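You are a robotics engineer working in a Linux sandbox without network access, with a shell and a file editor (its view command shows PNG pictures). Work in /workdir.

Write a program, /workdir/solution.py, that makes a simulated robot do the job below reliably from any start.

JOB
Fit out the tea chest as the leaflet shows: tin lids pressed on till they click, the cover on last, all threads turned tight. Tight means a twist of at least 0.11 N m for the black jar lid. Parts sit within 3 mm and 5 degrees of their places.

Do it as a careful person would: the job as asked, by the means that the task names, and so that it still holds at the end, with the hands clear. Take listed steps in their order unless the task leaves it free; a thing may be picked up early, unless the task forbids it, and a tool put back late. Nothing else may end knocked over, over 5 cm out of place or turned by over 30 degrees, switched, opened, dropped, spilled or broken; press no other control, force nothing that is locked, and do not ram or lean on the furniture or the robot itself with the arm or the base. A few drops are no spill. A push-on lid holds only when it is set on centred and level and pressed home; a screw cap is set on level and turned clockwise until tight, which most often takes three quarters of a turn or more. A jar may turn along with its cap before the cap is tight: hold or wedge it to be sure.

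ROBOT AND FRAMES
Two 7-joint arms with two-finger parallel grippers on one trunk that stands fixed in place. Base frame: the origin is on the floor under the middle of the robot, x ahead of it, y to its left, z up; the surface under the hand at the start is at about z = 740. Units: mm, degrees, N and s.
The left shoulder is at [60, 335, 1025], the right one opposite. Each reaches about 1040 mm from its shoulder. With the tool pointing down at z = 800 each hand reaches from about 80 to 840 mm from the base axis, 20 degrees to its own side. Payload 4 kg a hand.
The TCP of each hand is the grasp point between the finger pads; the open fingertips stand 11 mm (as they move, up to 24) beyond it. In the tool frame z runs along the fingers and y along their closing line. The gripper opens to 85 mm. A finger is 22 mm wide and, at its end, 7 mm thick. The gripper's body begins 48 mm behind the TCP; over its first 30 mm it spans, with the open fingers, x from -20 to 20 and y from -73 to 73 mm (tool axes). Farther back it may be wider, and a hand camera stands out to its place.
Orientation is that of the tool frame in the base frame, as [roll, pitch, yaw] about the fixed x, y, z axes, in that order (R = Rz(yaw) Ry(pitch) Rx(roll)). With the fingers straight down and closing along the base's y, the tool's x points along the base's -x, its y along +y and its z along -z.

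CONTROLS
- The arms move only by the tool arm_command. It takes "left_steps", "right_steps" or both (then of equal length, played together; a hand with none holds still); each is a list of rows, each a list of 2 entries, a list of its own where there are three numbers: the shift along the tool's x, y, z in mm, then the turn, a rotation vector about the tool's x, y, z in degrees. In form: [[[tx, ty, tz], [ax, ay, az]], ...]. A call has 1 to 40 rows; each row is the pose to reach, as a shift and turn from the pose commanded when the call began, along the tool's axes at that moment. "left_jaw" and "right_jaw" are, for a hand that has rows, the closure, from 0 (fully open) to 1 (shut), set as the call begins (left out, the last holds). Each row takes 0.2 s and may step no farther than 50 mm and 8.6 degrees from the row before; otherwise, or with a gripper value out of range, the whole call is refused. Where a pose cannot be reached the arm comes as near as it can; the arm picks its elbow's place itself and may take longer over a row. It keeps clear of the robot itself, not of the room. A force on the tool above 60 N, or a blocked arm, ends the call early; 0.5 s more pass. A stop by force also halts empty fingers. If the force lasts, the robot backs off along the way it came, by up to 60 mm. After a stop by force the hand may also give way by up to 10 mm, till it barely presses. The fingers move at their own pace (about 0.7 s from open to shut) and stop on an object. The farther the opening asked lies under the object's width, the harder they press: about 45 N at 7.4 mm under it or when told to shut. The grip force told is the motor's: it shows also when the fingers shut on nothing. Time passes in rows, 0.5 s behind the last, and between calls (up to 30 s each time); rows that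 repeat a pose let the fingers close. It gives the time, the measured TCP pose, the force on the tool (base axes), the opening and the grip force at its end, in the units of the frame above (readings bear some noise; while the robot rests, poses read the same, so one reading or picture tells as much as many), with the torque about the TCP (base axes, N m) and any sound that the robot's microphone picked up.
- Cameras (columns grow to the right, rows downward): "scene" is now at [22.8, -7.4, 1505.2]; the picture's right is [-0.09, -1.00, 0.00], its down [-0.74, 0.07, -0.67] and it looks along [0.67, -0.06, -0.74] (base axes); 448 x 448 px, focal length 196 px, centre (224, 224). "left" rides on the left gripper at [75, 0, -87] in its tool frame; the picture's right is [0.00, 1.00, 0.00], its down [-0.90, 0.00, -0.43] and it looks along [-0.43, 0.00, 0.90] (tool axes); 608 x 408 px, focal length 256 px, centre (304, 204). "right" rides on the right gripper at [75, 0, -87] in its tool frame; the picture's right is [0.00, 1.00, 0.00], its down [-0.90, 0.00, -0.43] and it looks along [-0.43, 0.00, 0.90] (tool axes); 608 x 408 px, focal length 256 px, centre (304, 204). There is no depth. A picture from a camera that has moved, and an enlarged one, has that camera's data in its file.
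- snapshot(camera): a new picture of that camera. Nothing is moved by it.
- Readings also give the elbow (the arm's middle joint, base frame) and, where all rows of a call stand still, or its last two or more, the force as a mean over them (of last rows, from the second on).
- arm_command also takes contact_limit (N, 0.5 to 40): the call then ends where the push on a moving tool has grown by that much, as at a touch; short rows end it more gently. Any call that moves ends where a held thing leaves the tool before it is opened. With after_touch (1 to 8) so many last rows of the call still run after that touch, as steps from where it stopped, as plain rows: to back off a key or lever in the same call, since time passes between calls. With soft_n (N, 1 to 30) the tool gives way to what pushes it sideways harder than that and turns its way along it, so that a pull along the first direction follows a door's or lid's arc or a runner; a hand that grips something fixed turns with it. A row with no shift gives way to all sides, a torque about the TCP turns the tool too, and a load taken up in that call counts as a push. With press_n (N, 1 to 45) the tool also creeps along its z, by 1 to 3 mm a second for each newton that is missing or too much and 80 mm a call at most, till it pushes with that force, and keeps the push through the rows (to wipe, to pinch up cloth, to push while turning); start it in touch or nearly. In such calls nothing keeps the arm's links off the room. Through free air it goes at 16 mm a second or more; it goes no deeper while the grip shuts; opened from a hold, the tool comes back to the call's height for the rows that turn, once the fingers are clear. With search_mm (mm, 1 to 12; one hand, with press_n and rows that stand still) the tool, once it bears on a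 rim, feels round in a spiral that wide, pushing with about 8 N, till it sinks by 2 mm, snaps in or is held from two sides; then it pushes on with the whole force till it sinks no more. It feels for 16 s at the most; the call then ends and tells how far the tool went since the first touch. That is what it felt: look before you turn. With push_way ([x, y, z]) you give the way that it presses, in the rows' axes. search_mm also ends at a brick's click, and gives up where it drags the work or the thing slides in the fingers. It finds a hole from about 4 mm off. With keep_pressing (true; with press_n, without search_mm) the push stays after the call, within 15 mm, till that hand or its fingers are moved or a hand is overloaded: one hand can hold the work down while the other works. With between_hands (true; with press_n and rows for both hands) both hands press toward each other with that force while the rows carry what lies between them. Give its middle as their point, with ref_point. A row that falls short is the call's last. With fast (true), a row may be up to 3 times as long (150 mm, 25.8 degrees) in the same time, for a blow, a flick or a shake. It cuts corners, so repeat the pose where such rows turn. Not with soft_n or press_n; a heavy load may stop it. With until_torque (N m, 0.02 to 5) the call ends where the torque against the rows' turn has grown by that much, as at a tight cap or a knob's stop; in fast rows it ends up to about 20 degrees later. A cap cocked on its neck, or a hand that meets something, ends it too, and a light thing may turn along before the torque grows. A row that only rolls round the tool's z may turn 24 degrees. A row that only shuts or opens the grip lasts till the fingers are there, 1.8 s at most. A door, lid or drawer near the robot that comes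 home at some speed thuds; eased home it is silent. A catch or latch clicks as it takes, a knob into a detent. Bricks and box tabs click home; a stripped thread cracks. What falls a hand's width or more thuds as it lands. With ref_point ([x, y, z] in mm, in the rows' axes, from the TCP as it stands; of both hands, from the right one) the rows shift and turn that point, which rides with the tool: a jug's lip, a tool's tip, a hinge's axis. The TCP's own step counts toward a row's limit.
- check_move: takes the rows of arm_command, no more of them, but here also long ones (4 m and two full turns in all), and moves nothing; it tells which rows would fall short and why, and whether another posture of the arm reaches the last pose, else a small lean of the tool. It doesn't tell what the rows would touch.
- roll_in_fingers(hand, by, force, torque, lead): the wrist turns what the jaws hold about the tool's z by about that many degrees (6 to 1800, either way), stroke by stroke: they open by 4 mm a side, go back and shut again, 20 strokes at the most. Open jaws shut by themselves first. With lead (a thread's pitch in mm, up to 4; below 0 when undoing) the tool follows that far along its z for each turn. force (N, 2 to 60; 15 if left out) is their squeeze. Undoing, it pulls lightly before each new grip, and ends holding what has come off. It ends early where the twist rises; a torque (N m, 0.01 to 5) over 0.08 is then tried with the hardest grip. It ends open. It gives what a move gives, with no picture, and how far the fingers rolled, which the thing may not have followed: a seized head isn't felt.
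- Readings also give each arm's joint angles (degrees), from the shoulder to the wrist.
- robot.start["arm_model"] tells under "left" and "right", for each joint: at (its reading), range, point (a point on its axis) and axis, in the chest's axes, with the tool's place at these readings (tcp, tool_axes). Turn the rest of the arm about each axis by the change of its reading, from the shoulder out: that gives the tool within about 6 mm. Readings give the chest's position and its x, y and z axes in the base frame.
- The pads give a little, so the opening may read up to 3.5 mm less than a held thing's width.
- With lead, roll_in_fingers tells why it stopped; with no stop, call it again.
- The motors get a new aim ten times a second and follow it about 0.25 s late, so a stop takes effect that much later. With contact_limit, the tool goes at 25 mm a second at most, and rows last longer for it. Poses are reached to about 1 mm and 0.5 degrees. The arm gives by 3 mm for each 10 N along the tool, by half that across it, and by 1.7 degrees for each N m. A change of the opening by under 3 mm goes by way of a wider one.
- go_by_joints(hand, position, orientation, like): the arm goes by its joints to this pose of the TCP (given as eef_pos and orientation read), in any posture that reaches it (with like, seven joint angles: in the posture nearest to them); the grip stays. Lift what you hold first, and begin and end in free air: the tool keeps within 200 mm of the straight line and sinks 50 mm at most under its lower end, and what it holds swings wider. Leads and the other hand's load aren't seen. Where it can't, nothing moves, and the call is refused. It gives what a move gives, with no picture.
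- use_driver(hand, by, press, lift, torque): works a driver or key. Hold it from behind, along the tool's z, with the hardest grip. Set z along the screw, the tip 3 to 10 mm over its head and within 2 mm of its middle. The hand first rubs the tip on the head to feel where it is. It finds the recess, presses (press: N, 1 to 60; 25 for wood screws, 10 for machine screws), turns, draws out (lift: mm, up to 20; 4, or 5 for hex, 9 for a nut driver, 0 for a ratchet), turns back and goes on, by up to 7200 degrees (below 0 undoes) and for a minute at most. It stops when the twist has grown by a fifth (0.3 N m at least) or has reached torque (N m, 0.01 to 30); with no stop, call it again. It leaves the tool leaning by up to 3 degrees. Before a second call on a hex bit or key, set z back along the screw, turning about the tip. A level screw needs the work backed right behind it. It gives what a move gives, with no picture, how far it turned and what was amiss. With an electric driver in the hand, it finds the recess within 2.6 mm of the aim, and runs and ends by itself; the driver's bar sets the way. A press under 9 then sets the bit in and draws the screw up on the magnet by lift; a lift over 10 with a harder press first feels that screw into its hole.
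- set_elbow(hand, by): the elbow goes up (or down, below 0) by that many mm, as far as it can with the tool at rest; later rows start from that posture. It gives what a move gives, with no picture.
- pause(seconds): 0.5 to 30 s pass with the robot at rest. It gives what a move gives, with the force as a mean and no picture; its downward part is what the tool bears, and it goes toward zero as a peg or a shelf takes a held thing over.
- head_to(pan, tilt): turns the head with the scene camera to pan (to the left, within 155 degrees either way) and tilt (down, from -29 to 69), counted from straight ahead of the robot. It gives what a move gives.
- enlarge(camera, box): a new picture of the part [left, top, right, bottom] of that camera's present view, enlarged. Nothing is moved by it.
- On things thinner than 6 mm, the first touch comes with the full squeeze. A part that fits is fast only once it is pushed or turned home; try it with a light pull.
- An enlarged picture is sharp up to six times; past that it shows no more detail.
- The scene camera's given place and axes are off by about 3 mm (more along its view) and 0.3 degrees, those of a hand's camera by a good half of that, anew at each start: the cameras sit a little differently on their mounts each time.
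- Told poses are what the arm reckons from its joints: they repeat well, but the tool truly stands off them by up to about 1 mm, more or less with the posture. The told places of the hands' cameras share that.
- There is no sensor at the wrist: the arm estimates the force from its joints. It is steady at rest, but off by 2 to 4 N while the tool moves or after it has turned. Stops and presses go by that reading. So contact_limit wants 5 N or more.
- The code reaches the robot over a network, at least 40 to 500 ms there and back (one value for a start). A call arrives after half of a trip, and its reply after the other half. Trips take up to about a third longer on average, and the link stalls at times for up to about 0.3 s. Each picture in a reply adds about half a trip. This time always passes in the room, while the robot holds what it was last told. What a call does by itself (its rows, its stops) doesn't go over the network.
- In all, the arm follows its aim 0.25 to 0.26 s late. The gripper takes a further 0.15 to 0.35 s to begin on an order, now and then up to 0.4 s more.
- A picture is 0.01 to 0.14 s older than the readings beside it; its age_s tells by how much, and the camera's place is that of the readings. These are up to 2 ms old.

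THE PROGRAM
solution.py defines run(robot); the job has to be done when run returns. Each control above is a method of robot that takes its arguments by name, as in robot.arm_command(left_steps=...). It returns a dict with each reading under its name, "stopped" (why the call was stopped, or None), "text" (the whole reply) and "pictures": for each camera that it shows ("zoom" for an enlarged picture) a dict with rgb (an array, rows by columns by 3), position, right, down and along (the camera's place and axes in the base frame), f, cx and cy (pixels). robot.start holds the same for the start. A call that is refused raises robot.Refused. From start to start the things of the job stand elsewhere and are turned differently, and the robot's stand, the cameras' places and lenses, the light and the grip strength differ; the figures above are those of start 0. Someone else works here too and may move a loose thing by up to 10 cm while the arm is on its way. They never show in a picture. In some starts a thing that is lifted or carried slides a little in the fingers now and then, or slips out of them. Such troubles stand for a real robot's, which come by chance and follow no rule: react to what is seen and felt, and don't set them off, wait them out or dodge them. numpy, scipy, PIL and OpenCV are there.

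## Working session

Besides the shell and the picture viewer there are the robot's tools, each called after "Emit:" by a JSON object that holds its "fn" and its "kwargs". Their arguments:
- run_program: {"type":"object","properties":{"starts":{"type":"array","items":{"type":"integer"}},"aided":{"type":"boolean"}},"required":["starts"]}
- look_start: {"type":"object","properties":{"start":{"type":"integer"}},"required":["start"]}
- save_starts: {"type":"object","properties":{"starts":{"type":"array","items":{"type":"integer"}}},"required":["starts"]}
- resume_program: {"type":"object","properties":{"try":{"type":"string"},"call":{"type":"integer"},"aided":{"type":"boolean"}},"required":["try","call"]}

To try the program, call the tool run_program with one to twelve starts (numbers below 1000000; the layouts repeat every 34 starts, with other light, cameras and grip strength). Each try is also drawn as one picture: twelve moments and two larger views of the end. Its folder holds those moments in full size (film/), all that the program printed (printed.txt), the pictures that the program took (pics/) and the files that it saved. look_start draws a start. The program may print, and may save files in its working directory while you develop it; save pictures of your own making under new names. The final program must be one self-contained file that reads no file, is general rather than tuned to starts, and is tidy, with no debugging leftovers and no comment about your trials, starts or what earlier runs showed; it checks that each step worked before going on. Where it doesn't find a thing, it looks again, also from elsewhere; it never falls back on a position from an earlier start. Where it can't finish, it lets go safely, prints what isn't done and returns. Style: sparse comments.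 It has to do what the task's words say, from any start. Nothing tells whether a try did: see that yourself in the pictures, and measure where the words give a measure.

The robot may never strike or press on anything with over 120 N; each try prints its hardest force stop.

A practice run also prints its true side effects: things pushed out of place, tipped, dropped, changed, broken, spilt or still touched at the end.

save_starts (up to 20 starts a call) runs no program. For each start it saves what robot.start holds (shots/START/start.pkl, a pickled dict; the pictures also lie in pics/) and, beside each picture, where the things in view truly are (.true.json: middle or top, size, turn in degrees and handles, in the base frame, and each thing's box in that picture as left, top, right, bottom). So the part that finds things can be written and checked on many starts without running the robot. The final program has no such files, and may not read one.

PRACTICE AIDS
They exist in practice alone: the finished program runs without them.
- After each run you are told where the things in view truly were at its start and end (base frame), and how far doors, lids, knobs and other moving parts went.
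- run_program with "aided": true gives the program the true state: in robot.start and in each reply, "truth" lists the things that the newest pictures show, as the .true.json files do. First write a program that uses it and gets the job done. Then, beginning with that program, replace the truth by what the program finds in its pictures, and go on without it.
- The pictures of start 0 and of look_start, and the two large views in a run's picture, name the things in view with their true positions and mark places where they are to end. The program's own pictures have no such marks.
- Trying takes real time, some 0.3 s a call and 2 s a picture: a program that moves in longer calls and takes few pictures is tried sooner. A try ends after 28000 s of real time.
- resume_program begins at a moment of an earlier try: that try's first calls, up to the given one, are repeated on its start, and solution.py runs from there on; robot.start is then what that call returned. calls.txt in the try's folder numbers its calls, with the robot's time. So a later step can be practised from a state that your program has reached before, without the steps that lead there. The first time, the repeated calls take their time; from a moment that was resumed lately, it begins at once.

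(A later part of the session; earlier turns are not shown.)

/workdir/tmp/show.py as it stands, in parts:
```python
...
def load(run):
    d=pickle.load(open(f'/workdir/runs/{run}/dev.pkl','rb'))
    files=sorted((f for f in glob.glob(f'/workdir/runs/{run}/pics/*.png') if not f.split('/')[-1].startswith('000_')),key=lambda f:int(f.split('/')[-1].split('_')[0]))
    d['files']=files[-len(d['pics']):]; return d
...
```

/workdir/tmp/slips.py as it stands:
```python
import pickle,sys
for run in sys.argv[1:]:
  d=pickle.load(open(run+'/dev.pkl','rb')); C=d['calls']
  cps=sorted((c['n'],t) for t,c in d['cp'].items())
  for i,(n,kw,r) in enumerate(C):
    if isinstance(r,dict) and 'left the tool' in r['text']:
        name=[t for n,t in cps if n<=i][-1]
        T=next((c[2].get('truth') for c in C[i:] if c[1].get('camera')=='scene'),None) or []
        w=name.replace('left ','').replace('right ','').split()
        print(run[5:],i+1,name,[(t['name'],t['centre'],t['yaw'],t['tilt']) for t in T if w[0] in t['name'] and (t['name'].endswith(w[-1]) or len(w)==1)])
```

```bash
cd /workdir; cat src/f_plan.py src/g_bench.py
```

```text
# ---------------------------------------------------------------- planning

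CRUISE = TABLE + 125        # of an empty hand's TCP
CARRY = TABLE + 88          # of a carried thing's underside
LEANS = (0, 5, 10, 15, 20, 25, 30, 35, 40, 46, 52)
ROOM, RELEASE = 14, 6       # how much wider than a part the fingers go to take it and to leave it


@dataclass
class Plan:
    cost: float = math.inf
    arm: Arm = None
    grasp: np.ndarray = None    # the tool in the part's frame
    goal: np.ndarray = None     # where the part is to be left
    room: float = ROOM


def grasp_pose(shape, side, lean):
    low, high = shape.grip
    angle = math.radians(abs(lean))
    beyond = ((high - low) / 2 - 9 * math.sin(angle)) / math.cos(angle)
    return frame(z=(low + high) / 2) @ tool_pose(side, lean) @ frame(z=beyond - fingertip(shape.width))


def over(tool):
    return raised(tool, max(0, CRUISE - tool[2, 3]))


def aside(tool, way):
    """The pose shifted level toward its camera's side."""
    return frame(*way * unit(tool[:2, 0])) @ tool


class Planner:
    """Chooses grasps that an arm can reach and that keep the hand clear of what stands round."""

    def __init__(self, arms, shape, leans=LEANS):
        self.arms, self.shape, self.leans = arms, shape, leans

    def coster(self, place, room, bodies):
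        skin = hand_skin(self.shape.width + room)
        near = [body for body in bodies if distance([body], place[:3, 3]) < 260]

        def cost(arm, tool):
            strain = max(arm.strain(tool), arm.strain(over(raised(tool, CARRY - place[2, 3]))))
            if strain == math.inf:
                return strain
            points = apply(tool, skin)
            gap = distance(near, points).min()
            return strain + 40 / gap if gap > 0.8 and points[:, 2].min() > TABLE + 1 else math.inf
        return cost

    def best(self, start, bodies, goal, neighbours, turns, room=ROOM):
        taking, leaving = self.coster(start, room, bodies), self.coster(goal, RELEASE, neighbours)
        best = Plan()
        goals = [frame(*goal[:3, 3], turn) @ rigid(goal[:3, :3], 0) for turn in turns]
        for size, sign, side, arm in product(self.leans, (1, -1), self.shape.sides, self.arms):
            if size >= best.cost or (size, sign) == (0, -1):
                continue
            grasp = grasp_pose(self.shape, side, sign * size)
            first = start @ grasp
            outlay = size + taking(arm, first) + abs(arm.turn_to(first)) / 60 + min(4, apart(arm.aim, start) / 100)
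            for end in goals if outlay < best.cost else ():
                cost = outlay + abs(arm.winding(end @ grasp) - arm.winding(first)) / 60
                if cost < best.cost:
                    cost += leaving(arm, end @ grasp)
                if cost < best.cost:
                    best = Plan(cost, arm, grasp, end, room)
        return best


# ---------------------------------------------------------------- keeping track of the table

class Bench:
    """Knows where the things are, and moves the hands about to see them."""

    def __init__(self, robot):
        self.robot = robot
        self.arms = [Arm(robot, side) for side in ('left', 'right')]
        self.cameras = {arm: HandCamera(arm) for arm in self.arms}
        self.chest, self.parts = kit()
        self.area = None            # the spots where things can stand
        self.fixtures = []          # the leaflet, and fences that keep the hands off the room
        self.rack = []
        self.head_error = frame()
        self.arm = None             # the arm at work; the other rests
        self.load = None            # the thing in its fingers
        self.held = None            # that thing's pose in the tool frame
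        self.origin = None          # the tool's pose where it was taken
        self.chest_moved = False

    def bodies(self, *left_out):
        things = [t for t in (self.chest, *self.parts) if t.pose is not None and t not in (self.load, *left_out)]
        return [t.body for t in things] + self.fixtures

    def travel(self, arm, goal, opening=None):
        if self.arm not in (None, arm):
            self.park()
        self.arm = arm
        start, skin = over(arm.aim), hand_skin(FULL_OPENING)
        if self.load:
            start, skin = arm.aim, np.r_[skin, apply(self.held, self.load.shape.skin)]
        turn, routes = arm.turn_to(goal), []
        for out, back in ((0, 0), (100, 0), (0, 100), (100, 100), (200, 0), (0, 200), (200, 200)):
            legs = [(start, 0), (frame(-out) @ start, 0), (frame(-back) @ goal, turn), (goal, 0)]
            poses = sweep(legs[1][0], *legs[2], np.linspace(0, 1, 25)[1:-1])
            gap = distance(self.fixtures, np.array([apply(pose, skin) for pose in poses])).min()
            stretch, bend, roll = np.array([arm.posture(pose) for pose in poses]).T
            awkward = max(0, 280 - stretch.min(), 10 - bend.min(), bend.max() - 114, abs(roll).max() - 178,
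                          12 - min(map(arm.swing, poses)))
            routes.append((max(0, 20 - gap) * 3 + awkward + (out + back) / 100, legs))
        if not arm.glide(min(routes, key=lambda route: route[0])[1], opening=opening, dwell=1):
            raise Trouble(f'the {arm.side} arm did not get through')

    def park(self):
        if self.arm:
            self.travel(self.arm, self.arm.rest, FULL_OPENING)
            self.arm.unwind()
        self.arm = None

    def close_views(self):
        for arm, (x, y) in product(self.arms, ((690, 380), (630, 90))):
            self.travel(arm, frame(x, y * arm.sign, 1000) @ tool_pose(180), FULL_OPENING)
            yield self.look()

    def survey(self, closely=False):
        """Find all loose things anew, with the head and, if asked, with the hands as well."""
        self.park()
        view = panorama(self.robot)
        view.eye += self.head_error[:3, 3]
        surveys = [Survey(view)]
        if self.area is None:
            self.map_table(surveys[0])
        if closely:
            surveys += [Survey(close) for close in self.close_views()]

        def find(shape, least):
            pose, rating = max((survey.find(shape, self.area) for survey in surveys), key=lambda found: found[1])
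            if rating > least:
                note('FOUND', pose[:2, 3].round(), round(heading(pose)), round(rating, 2))
                return pose

        def explain(*things):
            for survey in surveys:
                survey.explain(np.concatenate([apply(t.pose, t.shape.skin) for t in things]))

        loose = sorted((t for t in self.parts if not t.placed), key=lambda t: t.shape in (CAP, STRAINER))
        fresh = loose + [self.chest] * (self.chest.pose is None)
        if self.chest.pose is None or self.chest_moved:
            pose = find(CHEST, 0.36)
            if pose is None:
                raise Lost(self.chest)
            if self.chest.pose is None:
                self.chest.pose = pose
            self.shift(self.chest, pose @ frame(yaw=180 * (pose[:3, 0] @ self.chest.pose[:3, 0] < 0)))
            self.chest_moved = False
        explain(self.chest, *(t for t in self.parts if t.placed))
        for thing in loose:
            thing.pose = None
        for least, thing in product((0.7, 0.36), loose):
            if thing.pose is None:
                thing.pose = find(thing.shape, least)
                if thing.pose is not None:
                    explain(thing)
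        for thing in fresh:
            if thing.shape.label and thing.pose is not None:
                thing.reading = LabelReading(thing.shape.label)
                thing.reading.add(view, thing.pose, self.bodies(thing), 0.25)

    def map_table(self, survey):
        area = survey.table_top()
        foot, rating = survey.find(LEAFLET, area)
        if rating < 0.4:
            raise Trouble('the table with the leaflet is not in sight')
        self.area = area & (distance([(foot, [Block(300, 210, 0, 9, x=300)])], SPOTS) > 18)
        low, high = SPOTS[area].min(0) - 110, SPOTS[area].max(0) + 110
        self.fixtures = [(foot @ twist([0, 0, 0, 0, 30, 0]), [Block(30, 216, 0, 305, x=22)]),
                         (frame(), [Block(2000, 500, 0, 2000, y=y) for y in (low[1] - 500, high[1] + 500)])]

    def look(self, shape=None, pose=None, margin=10):
        if shape is None:
            return self.cameras[self.arm].look()
        return self.cameras[self.arm].look((apply(pose, shape.skin)[:, None] + circle(margin, 0, 4)).reshape(-1, 3))

    def shift(self, thing, pose):
        """Take a new pose for a thing; what is fitted to it goes along."""
        change = pose @ inv(thing.pose)
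        for other in [thing] + [t for t in self.parts if t.placed and thing in (self.chest, t.base)]:
            other.pose = change @ other.pose

    def match(self, thing, reach, turn, view=None):
        """Find an upright thing within reach and turn of its pose; the chest is sought with all it holds."""
        view = view or self.look(thing.shape, thing.pose, reach + 3)
        group = [thing] + [t for t in self.parts if t.placed and thing is self.chest]
        members = [(inv(thing.pose) @ t.pose, t.looks) for t in group]
        load = [(view.tool @ self.held, self.load.shape.blocks)] if self.load else []
        return match_upright(view, members, thing.pose, reach, thing.shape.period and turn, self.bodies(*group) + load)

    def sight(self, thing, reach, turn, view=None):
        found = self.match(thing, reach, turn, view)
        if not found:
            raise Lost(thing)
        self.shift(thing, found.pose)

    def viewpoint(self, thing):
        """The arm and the pose for a look at a thing, and at its label if that is still sought."""
        skin, bodies = hand_skin(FULL_OPENING), self.bodies()
        place = frame(*thing.pose[:2, 3], CRUISE + thing.shape.radius / 3)
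        worths = {yaw: thing.reading.worth(tool_pose(yaw - heading(thing.pose))[:3, 0]) if thing.reading else 0
                  for yaw in range(0, 360, 15)}
        options = []
        for arm, yaw, size, sign in product(self.arms, worths, LEANS, (1, -1)):
            pose = aside(place @ tool_pose(yaw, sign * size), 35 + thing.shape.radius / 2)
            cost = arm.strain(pose) + size / 2 + abs(arm.turn_to(pose)) / 60 + min(4, apart(arm.aim, place) / 100)
            options.append((cost - 40 * worths[yaw] / (max(worths.values()) + 1e-6), arm, pose))
        for cost, arm, pose in sorted(options, key=lambda option: option[0]):
            if cost < math.inf and distance(bodies, apply(pose, skin)).min() > 15:
                return arm, pose
        raise Trouble(f'the {thing.name} is out of reach')

    def read_label(self, thing):
        """Look round a thing till its label is found, and turn its frame to agree."""
        for reach in (26, 8, 8):
            self.travel(*self.viewpoint(thing), FULL_OPENING)
            view = self.look(thing.shape, thing.pose, reach + 3)
            self.sight(thing, reach, min(20, 25 * reach / thing.shape.radius), view)
            thing.reading.add(view, thing.pose, self.bodies(thing))
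            note('LABEL', thing.name, round(wrap(heading(thing.pose) + thing.reading.way)), thing.reading.likely.sum())
            if thing.reading.sure:
                break
        thing.pose, thing.reading = thing.pose @ frame(yaw=thing.reading.way), None

    def free_spot(self, thing):
        """A pose on the bare table that both hands reach with ease."""
        spots = SPOTS[ndimage.binary_erosion(self.area, iterations=int(thing.shape.radius / 6) + 1)][::5]
        room = distance(self.bodies(thing) + self.rack, spots + [0, 0, 5]) - thing.shape.radius
        cost = norm(spots[:, :2] - [500, thing.pose[1, 3].clip(-120, 120)], axis=1) + 20 * (65 - room).clip(0)
        return frame(*spots[cost.argmin()])
```

```bash
cd /workdir; cat src/h_job.py; cat dev.py tmp/lim.py build.sh
```

```text
# ---------------------------------------------------------------- the job

ATTEMPTS = 8


def note(*words):
    pass


class Job(Bench):
    def find_chest(self):
        """Fix the chest with a hand camera, and put the head's error right for the other things."""
        rough = self.chest.pose
        self.read_label(self.chest)
        self.head_error = frame(*(self.chest.pose - rough)[:2, 3])
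        for thing in self.parts:
            if thing.pose is not None:
                thing.pose = self.head_error @ thing.pose

    def neighbours(self, thing):
        beside = [t for t in self.parts if t.placed and t not in (thing, thing.base) and not t.shape.foot]
        return [t.body for t in beside] + self.fixtures

    def bring(self, thing):
        """Take a thing to its place, by way of a nearer spot where no one grasp serves."""
        shape, planner = thing.shape, Planner(self.arms, thing.shape)
        turns = [0] if shape.label else range(0, 360, shape.period or 15)
        if thing.reading:
            self.read_label(thing)
        plan = planner.best(thing.pose, self.bodies(thing), thing.home, self.neighbours(thing), turns)
        if plan.cost > 45 and not shape.foot:
            spot = self.free_spot(thing)
            detour = planner.best(thing.pose, self.bodies(thing), spot, self.bodies(thing), range(0, 360, 30))
            if detour.cost + 25 < plan.cost:
                note('DETOUR', thing.name, round(plan.cost, 1), round(detour.cost, 1), spot[:2, 3])
                self.pick(thing, detour)
                self.set_down(detour.goal @ inv(self.held))
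                thing.pose = detour.goal
                plan = planner.best(thing.pose, self.bodies(thing), thing.home, self.neighbours(thing), turns)
        self.pick(thing, plan)
        self.insert(thing, inv(thing.home) @ plan.goal)

    def grip(self, thing, plan):
        arm, shape = plan.arm, thing.shape
        if not arm:
            raise Trouble(f'no grasp serves for the {thing.name}')
        note('PLAN', thing.name, round(plan.cost, 1), arm.side, round(slant(plan.grasp)))
        self.travel(arm, over(thing.pose @ plan.grasp), shape.width + plan.room)
        self.sight(thing, 16, 12 if shape is COVER else 5)
        tool = thing.pose @ plan.grasp
        drop = max(25, TABLE + 95 - tool[2, 3])
        arm.move(raised(tool, drop))
        if arm.lower(drop, 8, 5):
            raise Trouble(f'the fingers met something over the {thing.name}')
        self.sight(thing, 5, 3)
        if norm((thing.pose @ plan.grasp - arm.pose)[:3, 3]) > 1.2:
            arm.move(thing.pose @ plan.grasp)
        arm.jaws(shape.width - 10)
        self.check_grip(thing)

    def pick(self, thing, plan):
        self.grip(thing, plan)
        view = self.look(thing.shape, thing.pose)
        self.sight(thing, 3, 2, view)
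        self.load, self.held, self.origin = thing, inv(view.tool) @ thing.pose, view.tool
        if thing.shape.foot:
            self.rack.append((thing.pose, [Block(60, 25, -thing.shape.foot, 8)]))
        self.lift()
        self.check_load()

    def lift(self):
        self.arm.move(raised(self.arm.aim, CARRY - (self.arm.aim @ self.held)[2, 3]), step=15)

    def grips(self, thing):
        return -8 < self.arm.opening - thing.shape.width < 3 and self.arm.read('finger_force') > 5

    def check_grip(self, thing):
        if not self.grips(thing):
            raise Trouble(f'the {thing.name} is not in the fingers')

    def check_load(self):
        """See that the thing is still held, and whether it has slid in the fingers."""
        thing = self.load
        self.check_grip(thing)
        view = self.look(thing.shape, self.arm.pose @ self.held)
        pose = view.tool @ self.held
        pivot = frame(*apply(view.tool, [0, 0, 16]), heading(view.tool @ DOWN))
        search, doubt = np.array([[6, 0, 6, 0, 6, 0], [3, .3, 2, .2, 4, bool(thing.shape.period)]])
        found = Match(pose)
        for pitch in (0, 12, -12, 24, -24):
            if found.share < 0.8:
                start = pivot @ twist([0, 0, 0, 0, pitch, 0]) @ inv(pivot) @ pose
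                other = align(view, lambda eye: edge_model(thing.shape, eye), start, pivot, search, doubt, self.bodies())
                found = other if other.share > found.share + 0.08 else found
        if not found:
            raise Trouble(f'the {thing.name} sits askew in the fingers')
        slide = untwist(inv(pivot) @ found.pose @ inv(pose) @ pivot)
        if (abs(slide) > [1, 1, 1.5, 2, 2, 2]).any():
            note('SLID', thing.name, slide.round(1))
            self.held = inv(view.tool) @ found.pose

    def let_go(self, thing):
        self.load = None
        self.arm.jaws(thing.shape.width + RELEASE)
        self.withdraw()

    def withdraw(self):
        self.arm.move(raised(self.arm.aim, 30), step=12)
        self.arm.move(raised(self.arm.aim, 35), opening=FULL_OPENING, dwell=2)

    def set_down(self, tool):
        """Lower the load till it stands, which is about where the tool has the given pose."""
        self.travel(self.arm, raised(tool, CARRY - TABLE))
        self.arm.move(raised(tool, 70))
        self.arm.lower(78, 7)
        self.let_go(self.load)

    def line_up(self, thing, turn):
        """Bring the load just over its seat, by sight."""
        arm, base = self.arm, thing.base
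        seated = thing.home @ turn @ inv(self.held)
        if Planner(self.arms, thing.shape).coster(thing.home, 0, self.neighbours(thing))(arm, seated) == math.inf:
            raise Trouble(f'the {thing.name} has slid too far')
        self.travel(arm, aside(raised(seated, CARRY - thing.home[2, 3]), 0 if base is self.chest else -38))
        self.check_load()
        self.sight(self.chest, 10, 4, self.look())
        if base is self.chest:
            arm.move(raised(thing.home @ turn, thing.entry + 10) @ inv(self.held), step=15, dwell=1)
            self.sight(base, 1.5, 1, self.look())
        else:
            self.sight(base, 4, 4)

    def insert(self, thing, turn):
        arm = self.arm
        for nudge in ((0, 0), (0, 0), (0.8, 0.8), (-0.8, -0.8)):
            self.line_up(thing, turn)
            start = raised(thing.home @ frame(*nudge) @ turn, thing.entry + 4)
            arm.glide([(raised(start, up) @ inv(self.held), 0) for up in (6, 0)], step=15, dwell=1)
            arm.sounds = ''
            if not arm.lower(thing.entry + 10 - thing.play, 8, 3) and not arm.heard_snap:
                self.check_load()
            self.check_grip(thing)
            reached = arm.pose @ self.held
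            note('LOWERED', thing.name, np.round(untwist(inv(thing.home @ turn) @ reached), 1))
            if (reached - thing.home)[2, 3] < thing.play + 2.5:
                break
            self.lift()
            self.check_load()
        else:
            raise Trouble(f'the {thing.name} does not go in')
        thing.pose, thing.placed = frame(*reached[:2, 3], thing.home[2, 3], heading(reached)), True
        if arm.heard_snap:
            self.centre(thing)
        self.let_go(thing)
        thing.fast = not thing.fixing or arm.heard_snap

    def centre(self, lid):
        """Slide a tin or jar, held by its lid, to the middle of its cell."""
        change = frame(*(lid.base.home - lid.pose)[:2, 3])
        self.arm.move(change @ self.arm.aim)
        self.shift(lid.base, frame(*lid.base.home[:3, 3], heading(lid.base.pose)))

    def press(self, thing):
        """Press on a lid till it snaps, or on a divider till it is flush."""
        arm, top = self.arm, thing.shape.skin[:, 2].max()
        opening = min(20, thing.shape.width - 8)
        tool = rigid(arm.aim[:3, :3], apply(thing.home, [0, 0, top])) @ frame(z=-fingertip(opening))
        tool = raised(tool, 11 * math.sin(math.radians(slant(tool))))
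        arm.sounds = ''
        arm.move(raised(tool, 40), opening=opening, dwell=3)
        for force in (8, 20, 35):
            arm.move(raised(tool, thing.play + 8), step=12)
            arm.lower(thing.play + 14 + force / 3, force, 3)
            note('PRESSED', thing.name, round((arm.pose - tool)[2, 3], 1))
            thing.fast = arm.heard_snap if thing.fixing == 'snap' else (arm.pose - tool)[2, 3] < 2
            if thing.fast:
                break
        self.withdraw()
        if not thing.fast:
            raise Trouble(f'the {thing.name} does not go home')

    def screw(self, cap):
        """Turn the cap tight, with the square jar wedged in its cell, and set the jar straight again."""
        around = self.neighbours(cap)
        self.grip(cap, Planner(self.arms, CAP, leans=[0]).best(cap.pose, around, cap.pose, around, [-90], 8))
        checkpoint(self, 'screw')
        arm, rolled = self.arm, 0
        for _ in range(3):
            arm.reply = self.robot.roll_in_fingers(hand=arm.side, by=540, torque=0.16, lead=3)
            arm.aim = arm.pose
            rolled += arm.reply['fingers rolled']
            cap.fast = rolled > 270 and 'torque asked' in str(arm.reply['stopped'])
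            if cap.fast:
                break
        else:
            raise Trouble(f'the {cap.name} does not come tight')
        arm.jaws(CAP.width - 10)
        for turn in (4, -7):
            arm.play([arm.aim @ frame(yaw=turn * share) for share in np.linspace(0.2, 1, 5)])
            note('TORQUE', arm.read('torque'))
        cap.pose = frame(*arm.pose[:2, 3], cap.home[2, 3])
        self.centre(cap)
        self.let_go(cap)

    def confirm(self, thing):
        """See that a thing sits in its place."""
        if thing.shape is not COVER:
            self.sight(self.chest, 8, 8 if thing.shape is CAP else 3)
        if thing.fixing == 'snap' and thing.fast:
            thing.pose = thing.home
        else:
            self.sight(thing, 4, 3)
        note('RESULT', thing.name, np.round(untwist(inv(thing.home) @ thing.pose), 1))

    def recover(self):
        """Put back what is in the fingers and get the hand clear."""
        arm, thing = self.arm, self.load
        if thing and self.grips(thing):
            self.lift()
            self.set_down(self.origin)
        elif arm:
            self.load = None
            arm.jaws(arm.opening + 10)
            arm.reach_for(over(arm.aim), step=15)

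    def locate(self, thing, closely):
        """Find a thing on the table or, failing that, in its place."""
        self.survey(closely)
        if self.chest.reading:
            self.find_chest()
        if thing.pose is None or thing.placed:
            thing.pose, thing.placed = thing.home, True
            self.travel(*self.viewpoint(thing), FULL_OPENING)
            self.confirm(thing)

    def fit(self, thing):
        for attempt in range(ATTEMPTS):
            try:
                if attempt:
                    self.recover()
                if attempt or thing.pose is None:
                    self.locate(thing, closely=attempt > 1 and thing.pose is None)
                if not thing.placed:
                    self.bring(thing)
                if thing.fixing == 'screw' and not thing.fast:
                    thing.pose[2, 3] = thing.home[2, 3] + thing.play
                    self.screw(thing)
                elif thing.fixing and not thing.fast:
                    self.press(thing)
                return self.confirm(thing)
            except Lost as lost:
                last = lost
                if lost.thing is thing:
                    thing.pose, thing.placed, thing.fast = None, False, False
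                self.chest_moved = lost.thing is self.chest
            except (Trouble, self.robot.Refused) as trouble:
                last = trouble
        raise Trouble(last)

    def run(self):
        for self.arm in self.arms:
            self.park()
        self.steps()

    def steps(self):
        for thing in self.parts:
            if not thing.placed:
                checkpoint(self, thing.name)
                self.fit(thing)
        self.park()


def run(robot):
    Job(robot).run()


# ================= development wrapper (not part of the final program)
import pickle as _pk, time as _time, traceback as _tb
np.set_printoptions(suppress=True)
_LOG = open('log.txt', 'w'); _FITS = []; _PICS = []; _CALLS = []; _ST = dict(n=0, truth={}, pic=-1, job=None)
def note(*w): print(*w, file=_LOG, flush=True)
def _r(v, n=1): return np.round(np.array(v, float), n).tolist()
class _Robot:
    def __init__(s, r): s.r = r; s.start = r.start; s.Refused = r.Refused; s.tr(r.start)
    def tr(s, rep):
        for t in rep.get('truth') or []:
            n = t['name']
            if n == 'short divider':
                old = [k for k in _ST['truth'] if k.startswith(n)]
                d = {k: norm(np.subtract(_ST['truth'][k]['centre'], t['centre'])) for k in old}
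                n = min(d, key=d.get) if d and (len(d) == 2 or min(d.values()) < 10) else n + str(len(old))
            _ST['truth'][n] = t
    def __getattr__(s, name):
        def call(**kw):
            _ST['n'] += 1
            try: rep = getattr(s.r, name)(**kw)
            except s.r.Refused as e:
                note('REFUSED', name, str(e)[:200]); _CALLS.append((name, kw, str(e))); raise
            s.tr(rep)
            pics = {}
            for k, p in rep.get('pictures', {}).items():
                _ST['pic'] += 1; p['idx'] = _ST['pic']; pics[k] = {a: b for a, b in p.items() if a != 'rgb'}
                _PICS.append(dict(pics[k], cam=kw.get('camera'), call=_ST['n'], truth=rep.get('truth')))
            _CALLS.append((name, kw, dict(rep, pictures=pics)))
            h = kw.get('hand') or ('left' if 'left_steps' in kw else 'right' if 'right_steps' in kw else None)
            if h and 'clock' in rep:
                extra = [l[:230] for l in rep['text'].split('\n') if not l.startswith(('clock', 'left_', 'right_', 'chest ', 'head pan')) and 'joints allow' not in l]
                extra = ['TOUCH' if 'changed by as much' in l else l for l in extra]
                o = {k.replace(h + '_', ''): (round(v, 2) if isinstance(v, float) else v) for k, v in kw.items() if 'steps' not in k and k != 'hand'}
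                note(f"  #{_ST['n']} t{rep['clock']} {h[0]}", '' if name == 'arm_command' else name, len(kw.get(h + '_steps', [])), o or '', rep[h + '_eef_pos'], 'F', rep[h + '_force'], 'w', rep[h + '_width'], rep[h + '_finger_force'], 'q', [int(a) for a in rep[h + '_joint angles']][2:], *extra)
            return rep
        return call
_vi = View.__init__
def _view_init(self, picture, *a, **k):
    _vi(self, picture, *a, **k); self.idx = picture.get('idx', -1)
View.__init__ = _view_init
_em = edge_model
def edge_model(shape, eye):
    _ST['shape'] = _ST['shape'] or shape; return _em(shape, eye)
_gm = group_model
def group_model(members, eye):
    _ST['members'] = [(p, _name(s), bool(s.hull)) for p, s in members]; return _gm(members, eye)
def _name(s):
    j = _ST['job']; return next(t.name for t in (j.chest, *j.parts) if t.shape.blocks is s.blocks)
_al = align
def align(view, model, pose, pivot, search, doubt, bodies=(), **k):
    _ST['shape'] = _ST['members'] = None; t = _time.process_time()
    m = _al(view, model, pose, pivot, search, doubt, bodies, **k)
    j = _ST['job']; name = 'fingers'
    if _ST['shape'] is not None: name = _name(_ST['shape'])
    d = untwist(inv(pivot) @ m.pose @ inv(pose) @ pivot)
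    note(f'    fit{len(_FITS)} p{view.idx} {name}{" HELD" if doubt[4] else ""} d', _r(d, 2), 'at', _r(m.pose[:3, 3]), round(heading(m.pose), 1), f'share {m.share:.2f} n {m.count}', '' if m else 'BAD', f'{_time.process_time()-t:.1f}s')
    bl = lambda B: [(p, [vars(b) for b in bs]) for p, bs in B]
    _FITS.append(dict(idx=view.idx, name=name, members=_ST['members'], call=_ST['n'], cam=view.pose, tool=view.tool, hand=bl(view.hand), pose=pose, pivot=pivot, search=search, doubt=doubt, bodies=bl(bodies), out=m.pose, share=m.share, count=m.count))
    return m
_ji = Job.__init__
def _job_init(self, robot):
    _ST['job'] = self; _ji(self, robot)
Job.__init__ = _job_init
_ti = Trouble.__init__
def _tr_init(self, *a):
    note('TROUBLE', *a); _ti(self, *a); _ST['troubles'] = _ST.get('troubles', 0) + 1
    if _ST['troubles'] > _ST.get('limit', 99): raise RuntimeError('too many troubles')
Trouble.__init__ = _tr_init
_CP = {}
def checkpoint(job, tag):
    import copy
    note('CHECKPOINT', tag, 'call', _ST['n'])
    bl = lambda B: [(p, [vars(b) for b in bs]) for p, bs in B]
    _CP[tag] = copy.deepcopy(dict(n=_ST['n'], things=[(t.pose, t.placed, t.reading and t.reading.votes) for t in (job.chest, *job.parts)], area=job.area, fixtures=bl(job.fixtures), rack=bl(job.rack), head_error=job.head_error,
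        arm=job.arm and job.arm.side, load=job.load and job.load.name, held=job.held, aims=[a.aim for a in job.arms], cams=[(c.offset, c.mount, c.trust) for c in job.cameras.values()], replies=[{k: v for k, v in a.reply.items() if k != 'pictures'} for a in job.arms]))
def _restore(robot, folder, tag):
    d = _pk.load(open(f'/workdir/runs/{folder}/dev.pkl', 'rb')); c = d['cp'][tag]
    robot.start = _ST['start'] = d['start']; job = Job(robot); _ST['n'] = c['n']
    for t, (t.pose, t.placed, v) in ((t, x) for t, x in zip((job.chest, *job.parts), c['things'])):
        t.fast = t.placed
        if v is not None: t.reading = LabelReading(t.shape.label); t.reading.votes = v
    lb = lambda B: [(p, [Block(**b) for b in bs]) for p, bs in B]
    job.area, job.fixtures, job.rack, job.head_error, job.held = c['area'], lb(c['fixtures']), lb(c['rack']), c['head_error'], c['held']
    job.arm = next((a for a in job.arms if a.side == c['arm']), None); job.load = next((t for t in job.parts if t.name == c['load']), None)
    for a, aim, rep, cam in zip(job.arms, c['aims'], c['replies'], c['cams']):
        a.aim, a.reply = aim, rep; k = job.cameras[a]; k.offset, k.mount, k.trust = cam
    job.by = {t.name: t for t in job.parts}
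    return job
_run = run
def run(robot):
    try: _run(_Robot(robot))
    except Exception: note(_tb.format_exc()); print(_tb.format_exc()[-200:])
    finally: _pk.dump(dict(fits=_FITS, pics=_PICS, calls=_CALLS, start=_ST.get('start', robot.start), cp=_CP), open('dev.pkl', 'wb'))
_ST['limit']=4
#!/bin/sh
cd /workdir; cat src/*.py > core.py; cat core.py "$@" > solution.py; python3 -m py_compile solution.py && wc -l core.py
```

```bash
cd /workdir; ls runs | tail -30; ls runs/016_start6; cat tmp/sum.sh tmp/lg.sh tmp/ed.py; W=150 tmp/sum.sh 'TROUBLE|SLID|PRESSED|DETOUR' runs/016_*
```

```text
010_start4
011_start4
012_start0
012_start1
012_start2
012_start3
012_start5
012_start6
013_start0
014_start0
015_start1
015_start10
015_start11
015_start12
015_start13
015_start2
015_start6
015_start7
015_start8
015_start9
016_start1
016_start14
016_start15
016_start16
016_start17
016_start18
016_start19
016_start34
016_start6
016_start8
calls.txt
dev.pkl
film
film.png
log.txt
pics
printed.txt
solution.py
#!/bin/sh
# sum.sh pattern runs...
p=$1; shift
for r in "$@"; do echo "== $r"; grep -E "$p" $r/log.txt | sed 's/, /,/g; s/-0\.0\([],]\)/0\1/g; s/\b0\.0\([],]\)/0\1/g; s/ [0-9]\.[0-9]s$//; s/^ *//; s/  */ /g; s/contact_limit/cl/; s/q \[[-0-9,]*\]//' | cut -c1-${W:-150}; done
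#!/bin/sh
# lg.sh run from-regex to-regex
sed -n "/$2/,/$3/p" runs/$1/log.txt | sed 's/, /,/g; s/-0\.0\([],]\)/0\1/g; s/\b0\.0\([],]\)/0\1/g; s/ 0\.[0-9]s$//; s/^ *//; s/contact_limit/cl/' | cut -c1-${4:-400}
def sub(f,a,b):
    f='/workdir/'+(f if '.' in f else __import__('glob').glob('/workdir/src/'+f+'_*')[0][9:])
    s=open(f).read(); assert s.count(a)==1,(f,a,s.count(a)); open(f,'w').write(s.replace(a,b))
def span(f,a,z,b):
    """replace from a up to (not including) z"""
    f='/workdir/'+(f if '.' in f else __import__('glob').glob('/workdir/src/'+f+'_*')[0][9:])
    s=open(f).read(); assert s.count(a)==1,(f,a,s.count(a)); i=s.index(a); j=s.index(z,i+1) if z else len(s); open(f,'w').write(s[:i]+b+s[j:])
== runs/016_start1
SLID long divider [ 0.4 0. 0.3 -0. 2.1 -0.1]
SLID left short divider [-1.1 0.1 1.3 0. -0.6 0. ]
PRESSED left short divider -0.8
PRESSED right short divider -0.8
SLID drip cup [ 1. -0. -1.6 0. 1. -0. ]
SLID drip cup [-1. 0. 1.5 0. -0.7 0. ]
== runs/016_start14
PRESSED left short divider -0.9
PRESSED right short divider -1.0
TROUBLE the drip cup was not found
SLID drip cup [ 0.9 -0.1 -1.6 0. 0.2 -0. ]
SLID drip cup [-0. 0. -4.8 0.1 0.1 -0. ]
SLID strainer [ 1.2 -0. -2.2 0. 0.3 -0. ]
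SLID blue lid [ 0.9 -0. -1.6 0. -0.6 -0. ]
SLID green lid [ 0.3 -0. -0.7 0. -3.6 -0. ]
== runs/016_start15
SLID left short divider [-1.4 -0. 1.5 -0. -0.9 -0. ]
PRESSED left short divider -0.1
SLID right short divider [-1.1 -0. 1.4 0. -0.9 -0. ]
PRESSED right short divider -0.3
SLID black jar lid [ 0.4 0.1 -1.5 0. -0.1 0. ]
SLID blue tin [ 0. 0.1 -5.7 0.1 0.2 0. ]
TROUBLE the blue lid is not in the fingers
TROUBLE the red lid was not found
== runs/016_start16
SLID long divider [ 0.3 0.1 -3.7 -0. 1.9 -0.1]
SLID left short divider [-0.7 -0.1 1.6 0. -0.7 -0.2]
PRESSED left short divider -0.5
SLID right short divider [-0.6 0. 1.5 0. -0.7 -0. ]
PRESSED right short divider -0.5
SLID honey jar [-0.4 -0. -3. -0. -1.8 0.1]
SLID honey jar [ 0. 0. -1.5 -0. -2.5 -0.1]
SLID green lid [ 0.3 0. -0.8 0. -3.7 -0. ]
SLID green lid [ 0.5 0. -1.5 0. 4. 0. ]
== runs/016_start17
TROUBLE the left arm did not get through
TROUBLE the long divider was not found
TROUBLE no grasp serves for the long divider
TROUBLE the fingers met something over the long divider
TROUBLE the long divider was not found
== runs/016_start18
PRESSED left short divider -0.9
PRESSED right short divider -0.5
SLID black jar lid [ 0.1 0. 0.1 -0. 2.1 0. ]
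SLID black jar lid [ 2.1 -0.1 -2.1 0. -1.3 -0. ]
SLID cover [-1.3 -0. 1. 0. -0.9 0.1]
== runs/016_start19
SLID left short divider [-1.1 0. 1.5 -0. -0.5 -0. ]
PRESSED left short divider -0.7
SLID right short divider [-1.8 0. 0.9 -0. -0.2 0.1]
SLID right short divider [ 1.1 -0. 0.7 -0. 0.3 -0.1]
PRESSED right short divider -0.6
SLID black jar lid [-1. -0. 0.7 0. 2.1 -0. ]
TROUBLE the red tin has slid too far
TROUBLE the red tin has slid too far
TROUBLE the red tin was not found
== runs/016_start34
SLID long divider [ 0.3 -0.1 0.4 0. 2.4 -0.2]
SLID left short divider [-1.1 0. 1.9 -0. -0.5 -0. ]
PRESSED left short divider -0.6
SLID right short divider [-0.8 0. 1.5 0. -0.5 -0. ]
PRESSED right short divider -0.6
TROUBLE the red tin was not found
== runs/016_start6
SLID left short divider [-1.6 0. -1.5 0. -0.9 0.2]
SLID left short divider [ 0.4 -0. -3.2 -0. 0.3 -0.2]
SLID left short divider [ 0.3 -0. -1.9 -0. -0.5 0.2]
PRESSED left short divider -0.5
SLID right short divider [-0.8 0. 1.8 0. 0. 0.2]
PRESSED right short divider -0.4
TROUBLE the strainer was not found
== runs/016_start8
PRESSED left short divider -0.9
PRESSED right short divider -1.1
DETOUR honey jar inf 8.6 [ 338. -168.]
```

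View /workdir/start0/pics/000_scene.png

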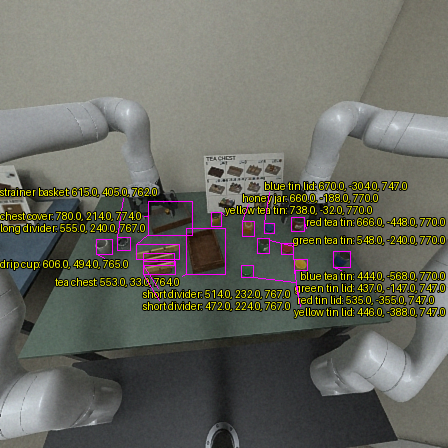

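View /workdir/runs/016_start17/film.png

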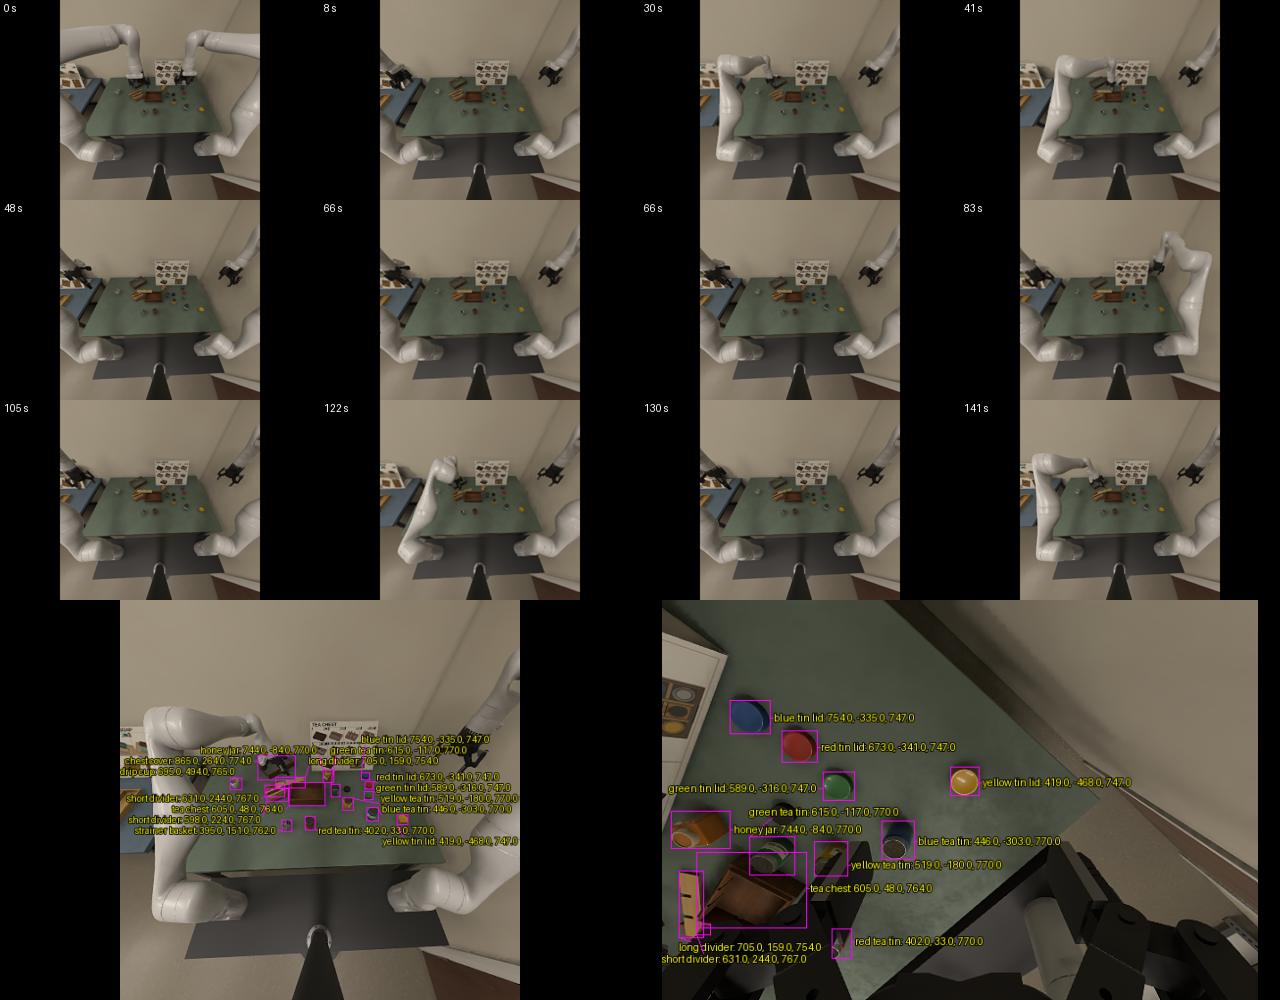

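```bash
cd /workdir; tmp/lg.sh 016_start17 'PLAN long' 'TROUBLE' 260 | head -30; python3 tmp/slips.py runs/016_* | head -40
```

```text
PLAN long divider 7.3 left 0
#12 t29.6 l  14 {'jaw': 0.74} [674.5,267.2,863.2] F [1.1,1.2,3.8] w 22.1 0.0 q [3,60,-3,68,55]
fit3 p8 long divider d [0.62,3.82,0.11,0,0,-1.28] at [670.0,265.7,748.1] 120.4 share 0.84 n 290 
#14 t31.3 l  4  [669.4,265.7,834.9] F [1.7,1.7,5.1] w 22.1 0.0 q [3,64,-2,63,55]
#15 t34.1 l  11 {'cl': 8} [670.1,265.5,792.4] F [-0.1,-1.0,-0.6] w 22.1 0.0 q [2,66,-2,58,55]
fit4 p9 long divider d [-0.03,-0.45,0.18,0,0,0.02] at [670.4,266.0,748.2] 120.4 share 0.95 n 192 
#17 t35.5 l  1 {'jaw': 1.0} [670.2,265.5,792.6] F [-0.1,-1.1,-0.7] w 7.9 21.2 q [2,66,-2,58,55]
fit5 p10 long divider d [-0.02,0.11,0.11,0,0,0.24] at [670.3,266.0,748.1] 120.6 share 0.95 n 168 
#19 t37.8 l  8  [670.3,265.6,872.6] F [-1.1,-1.3,-1.5] w 7.9 20.9 q [2,61,-2,68,54]
fit6 p11 long divider HELD d [0.15,0.1,0.39,-0.01,1.68,-0.02] at [670.3,265.5,828.8] 120.6 share 0.83 n 172 
#21 t40.8 l  12  [603.7,51.0,871.7] F [-1.0,-0.8,-1.7] w 0.0 16.8 q [-3,62,3,67,62] stopped in row 11 (left hand): the held thing left the tool; the commanded pose is now the measured one
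TROUBLE the left arm did not get through
PLAN long divider 7.8 left 0
#32 t59.0 l  16 {'jaw': 0.74} [656.3,219.6,865.3] F [0.6,-1.3,-1.1] w 22.3 0.1 q [4,65,-3,66,51]
fit7 p19 long divider d [-6.62,5.69,-0.68,0,0,-0.27] at [653.4,210.4,747.3] 120.4 share 0.37 n 281 BAD
TROUBLE the long divider was not found
PLAN long divider 8.9 left 0
#63 t115.1 l  16 {'jaw': 0.74} [656.0,219.9,864.1] F [-0.5,-1.2,-3.1] w 22.3 0.1 q [43,65,-35,73,-109]
fit8 p38 long divider d [-12.08,6.22,2.98,0,0,-0.18] at [655.9,205.5,751.0] 120.3 share 0.46 n 271 
#65 t116.8 l  4  [656.9,204.6,835.2] F [-0.6,-1.5,-2.3] w 22.3 0.0 q [42,66,-36,69,-109]
#66 t119.3 l  11 {'cl': 8} [656.5,204.9,808.0] F [0.2,-0.4,1.9] w 22.3 0.5 q [42,68,-38,67,-108] TOUCH
TROUBLE the fingers met something over the long divider
PLAN long divider 54.0 left 20
#78 t140.4 l  18 {'jaw': 0.74} [690.9,160.9,865.3] F [-0.5,0.2,0.4] w 22.3 0.0 q [-3,67,-19,55,-105]
fit9 p46 long divider d [-0.72,0.08,-0.18,0,0,6.46] at [693.2,154.9,747.8] 114.6 share 0.32 n 266 BAD
TROUBLE the long divider was not found
016_start17 21 long divider [('long divider', [668.0, 156.0, 791.0], -95.0, 94)]
```

```bash
cd /workdir; tmp/lg.sh 016_start6 'PLAN drip' 'RESULT drip' 170; tmp/lg.sh 016_start6 'TROUBLE the strainer' 'RESULT str' 170
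```

```text
PLAN drip cup 11.4 left 5
#111 t191.3 r  19 {'jaw': 0.0} [480.5,-530.4,1079.4] F [-0.3,2.8,-1.4] w 85.3 0.1 q [74,75,-32,93,-74]
#112 t194.3 r go_by_joints 0 {'position': [480.5,-530.4,1079.4],'orientation': [-179.9,0.3,-129.0],'like': [25.325755077902862,25,0,75,0,80,np.float64(-74.5)]} [480.1,-53
#113 t198.0 l  13 {'jaw': 0.25} [626.5,437.0,865.2] F [0.4,1.7,-0.6] w 64.0 0.1 q [-4,77,0,55,41]
fit41 p46 drip cup d [-2.71,0.37,-0.33,0,0,0] at [625.2,437.1,739.7] 0.0 share 0.96 n 248 
#115 t199.9 l  4  [624.3,438.2,834.2] F [1.3,2.0,-0.2] w 64.0 0.1 q [-4,79,0,51,42]
#116 t202.3 l  9 {'cl': 8} [624.6,438.2,801.4] F [-0.2,-0.7,0.1] w 64.0 0.0 q [-4,81,0,47,42]
fit42 p47 drip cup d [-0.82,0.16,-0.98,0,0,0] at [624.5,437.2,739.0] 0.0 share 0.95 n 248 
#118 t204.1 l  1 {'jaw': 0.53} [624.6,438.0,801.7] F [-0.2,-0.3,0.2] w 49.1 18.2 q [-4,81,0,47,42]
fit43 p48 drip cup d [-0.08,0.86,-1.19,0,0,0] at [624.7,437.9,738.8] 0.0 share 0.92 n 248 
#120 t206.7 l  8  [624.5,438.3,889.6] F [-0.6,0.3,-1.1] w 49.1 19.6 q [-5,76,0,58,41]
fit44 p49 drip cup HELD d [0.36,0.02,-0.99,0,0.54,0] at [625.0,437.8,827.2] 0.0 share 0.81 n 248 
#122 t211.4 l  18  [646.2,-58.8,891.5] F [-0.7,-0.6,-2.1] w 49.1 19.3 q [1,36,0,78,-18]
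fit45 p50 drip cup HELD d [0.29,-0.06,-0.71,-0.04,0.65,0] at [647.0,-59.4,829.5] 14.9 share 0.83 n 248 
fit46 p51 tea chest d [0.12,1.63,-0.84,0,0,0] at [594.1,-11.6,739.2] -15.0 share 0.70 n 546 
#125 t214.2 l  6  [646.5,-57.8,859.3] F [-1.0,-0.8,-1.7] w 49.1 19.6 q [2,39,0,74,-18]
fit47 p52 tea chest d [-0.04,-0.12,-0.73,0,0,0.21] at [594.4,-11.8,739.3] -14.8 share 0.74 n 517 
#127 t216.7 l  6  [646.6,-58.1,853.8] F [-0.7,-0.2,-1.1] w 49.1 19.6 q [2,39,0,74,-19]
#128 t221.3 l  19 {'cl': 8} [647.4,-57.4,811.6] F [-1.2,0.1,1.1] w 49.1 19.3 q [2,42,0,69,-19] TOUCH
LOWERED drip cup [0.9 0.2 0.2 0.2 0.1 0.3]
#129 t222.8 l  1 {'jaw': 0.34} [647.4,-57.4,811.6] F [-0.9,-0.2,1.6] w 56.0 0.1 q [2,42,0,69,-19]
#130 t224.5 l  5  [647.3,-57.3,842.1] F [-0.1,0.2,0.7] w 56.0 0.1 q [2,40,0,72,-19]
#131 t226.5 l  6 {'jaw': 0.0} [647.0,-57.9,876.9] F [-1.1,-0.8,-0.1] w 84.8 0.0 q [2,37,0,77,-19]
fit48 p53 tea chest d [-0.31,-0.32,-0.53,0,0,-0.01] at [594.2,-12.1,739.5] -14.8 share 0.74 n 916 
fit49 p54 drip cup d [0.89,-0.24,-0.6,0,0,0] at [648.2,-57.6,749.4] 15.5 share 0.99 n 144 
RESULT drip cup [ 1.8  0.8  0.   0.  -0.  30.3]
TROUBLE the strainer was not found
#176 t340.9 l  1 {'jaw': 0.14} [820.8,302.9,797.6] F [-1.4,0.8,0] w 72.8 0.0 q [6,43,-6,56,0]
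#177 t343.0 l  7  [820.4,302.7,865.1] F [1.4,0.5,0.3] w 72.8 0.0 q [6,38,-5,64,0]
#178 t347.7 l  18 {'jaw': 0.0} [480.5,529.8,1080.2] F [0.5,2.7,-0.5] w 84.8 0.0 q [13,74,-4,85,5]
FOUND [ 460. -158.] 0 0.83
FOUND [ 705. -310.] 0 0.88
FOUND [ 631. -217.] 0 0.9
FOUND [ 481. -356.] 0 0.85
FOUND [ 816. -538.] 0 0.8
FOUND [ 748. -217.] 0 0.88
FOUND [ 368. -367.] 0 0.94
FOUND [ 593. -524.] 0 0.92
FOUND [869. 119.] 59 0.85
FOUND [874. 340.] 0 0.83
PLAN strainer 31.7 left 25
#186 t356.4 l  18 {'jaw': 0.26} [865.2,340.6,865.4] F [1.8,1.4,-0.5] w 62.9 0.1 q [6,42,-7,51,3]
fit63 p75 strainer d [-1.91,2.81,-0.14,0,0,0] at [871.8,343.3,739.9] 0.0 share 1.00 n 226 
#188 t358.4 l  4  [863.7,343.1,835.0] F [0.2,1.6,0.2] w 62.9 0.1 q [5,46,-7,45,5]
#189 t361.1 l  10 {'cl': 8} [863.6,343.3,798.1] F [-0.1,-1.3,-0.7] w 62.9 0.1 q [5,48,-7,41,5]
fit64 p76 strainer d [0.21,-0.11,0.08,0,0,0] at [872.0,343.2,740.1] 0.0 share 1.00 n 216 
#191 t362.7 l  1 {'jaw': 0.54} [864.0,343.3,798.6] F [0.7,-1.0,-1.0] w 48.4 19.4 q [5,48,-7,41,5]
fit65 p77 strainer d [-0.43,-0.01,0.1,0,0,0] at [871.5,343.2,740.1] 0.0 share 0.99 n 216 
#193 t365.3 l  8  [863.6,343.6,887.1] F [0.6,-1.0,0.3] w 48.4 19.7 q [5,42,-7,52,4]
fit66 p78 strainer HELD d [0.48,-0.07,-0.57,-0.01,1.66,0] at [872.7,343.4,827.2] 0.0 share 1.00 n 216 
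#195 t369.9 l  18  [602.7,-46.6,888.0] F [-0.8,0.8,0.6] w 48.4 20.0 q [13,82,0,33,-24]
fit67 p79 strainer HELD d [0,0.01,0.27,-0.02,1.31,0] at [611.1,-49.0,829.2] -14.9 share 0.97 n 216 
fit68 p80 tea chest d [-0.15,0.32,0.17,0,0,0.16] at [594.0,-12.1,740.2] -14.9 share 0.84 n 534 
fit69 p81 drip cup d [0.27,0.09,0.89,0,0,0] at [648.1,-57.4,750.9] 15.4 share 1.00 n 104 
#199 t373.8 l  10  [641.0,-55.0,862.8] F [-0.1,-1.6,-0.6] w 48.4 19.8 q [13,76,0,33,-23]
#200 t377.8 l  17 {'cl': 8} [641.5,-55.7,826.4] F [0.2,2.6,7.0] w 48.4 20.5 q [13,77,0,28,-24]
fit70 p82 strainer HELD d [0.1,-0.01,0.46,-0.02,0.05,0] at [650.2,-57.8,768.1] -14.4 share 0.95 n 216 
LOWERED strainer [ 1.7  0.2 -0.3  0.  -0.6  0.2]
#202 t379.8 l  1 {'jaw': 0.35} [641.5,-55.6,826.3] F [0.2,1.7,0.4] w 54.7 0.1 q [13,78,0,28,-24]
#203 t381.5 l  5  [640.8,-55.0,851.6] F [-0.3,1.0,-0.5] w 54.7 0.0 q [13,76,0,32,-23]
#204 t383.3 l  6 {'jaw': 0.0} [641.2,-55.0,886.4] F [-0.2,1.8,-0.4] w 85.3 0.1 q [13,74,0,37,-23]
fit71 p83 tea chest d [0.17,0.26,0.04,0,0,-0.31] at [594.2,-11.8,740.0] -15.2 share 0.69 n 609 
fit72 p84 strainer d [0.02,0.02,0.09,0,0,0] at [649.8,-57.8,768.1] -14.7 share 0.99 n 144 
RESULT strainer [  1.6  -0.7  -0.    0.    0.  -29.8]
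```

```bash
cd /workdir; cat tmp/ev.py tmp/slips.py; python3 - <<'E'
import pickle
d=pickle.load(open('/workdir/runs/016_start6/dev.pkl','rb'))
t=[p['truth'] for p in d['pics'] if p['truth']]
for x in t[60][:3]: print(x)
E
```

```text
"""ev.py name-regex runs... : redo the logged upright fits with the current code"""
from show import *
import re,collections,time
np.set_printoptions(suppress=True,linewidth=200)
TN={'strainer':'strainer basket','cover':'chest cover'}
def tname(n):
    w=n.split()
    return TN.get(n) or ('short divider' if 'short' in n else f'{w[0]} tea tin' if w[-1]=='tin' else f'{w[0]} tin lid' if w[-1]=='lid' and len(w)==2 else n)
def truth(d,f):
    T=[t for t in d['pics'][f['idx']].get('truth') or [] if t['name']==tname(f['name'])]
    return min(T,key=lambda t:norm(t['centre'][:2]-f['out'][:2,3])) if T else None
if __name__=='__main__':
  R=collections.defaultdict(list)
  for run in sys.argv[2:]:
    run=run.split('/')[-1]; d=load(run)
    for i,f in enumerate(d['fits']):
        if f.get('members') and re.search(sys.argv[1],f['name']):
            t=truth(d,f); v=view(d,f)
            p=f['pose'].copy(); low=p[2,3]<745
            if low: p[2,3]=740
            t0=time.time(); m=match_upright(v,members(f),p,f['search'][0],f['search'][5],lb(f['bodies'])); dt=time.time()-t0
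            e=norm(t['centre'][:2]-m.pose[:2,3]) if t else np.nan
            key=f['name'].split()[-1]+('cap' if 'black' in f['name'] else '')+('' if low else '+')+str(min(len(f['members']),4))
            R[key].append((e,m.share,dt))
            if e>1.9 or m.share<.6: print(run,i,f['name'],len(f['members']),round(e,1),round(m.share,2),m.count)
  for k,r in R.items():
    r=np.array(r); print(k,len(r),'err',np.nanpercentile(r[:,0],[50,90]).round(1),'share',np.percentile(r[:,1],[0,10,50]).round(2),'t',r[:,2].max().round(1))
import pickle,sys
for run in sys.argv[1:]:
  d=pickle.load(open(run+'/dev.pkl','rb')); C=d['calls']
  cps=sorted((c['n'],t) for t,c in d['cp'].items())
  for i,(n,kw,r) in enumerate(C):
    if isinstance(r,dict) and 'left the tool' in r['text']:
        name=[t for n,t in cps if n<=i][-1]
        T=next((c[2].get('truth') for c in C[i:] if c[1].get('camera')=='scene'),None) or []
        w=name.replace('left ','').replace('right ','').split()
        print(run[5:],i+1,name,[(t['name'],t['centre'],t['yaw'],t['tilt']) for t in T if w[0] in t['name'] and (t['name'].endswith(w[-1]) or len(w)==1)])
{'name': 'tea chest', 'centre': [593.0, -12.0, 764.0], 'size': [202.0, 140.0, 48.0], 'yaw': -15.0, 'tilt': 0, 'foot_top_z': [740.0, 788.0]}
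{'name': 'long divider', 'centre': [593.0, -12.0, 769.0], 'size': [184.0, 8.0, 38.0], 'yaw': -15.0, 'tilt': 0, 'foot_top_z': [750.0, 788.0]}
{'name': 'short divider', 'centre': [623.0, -21.0, 769.0], 'size': [122.0, 8.0, 38.0], 'yaw': -105.0, 'tilt': 0, 'foot_top_z': [750.0, 788.0]}
```

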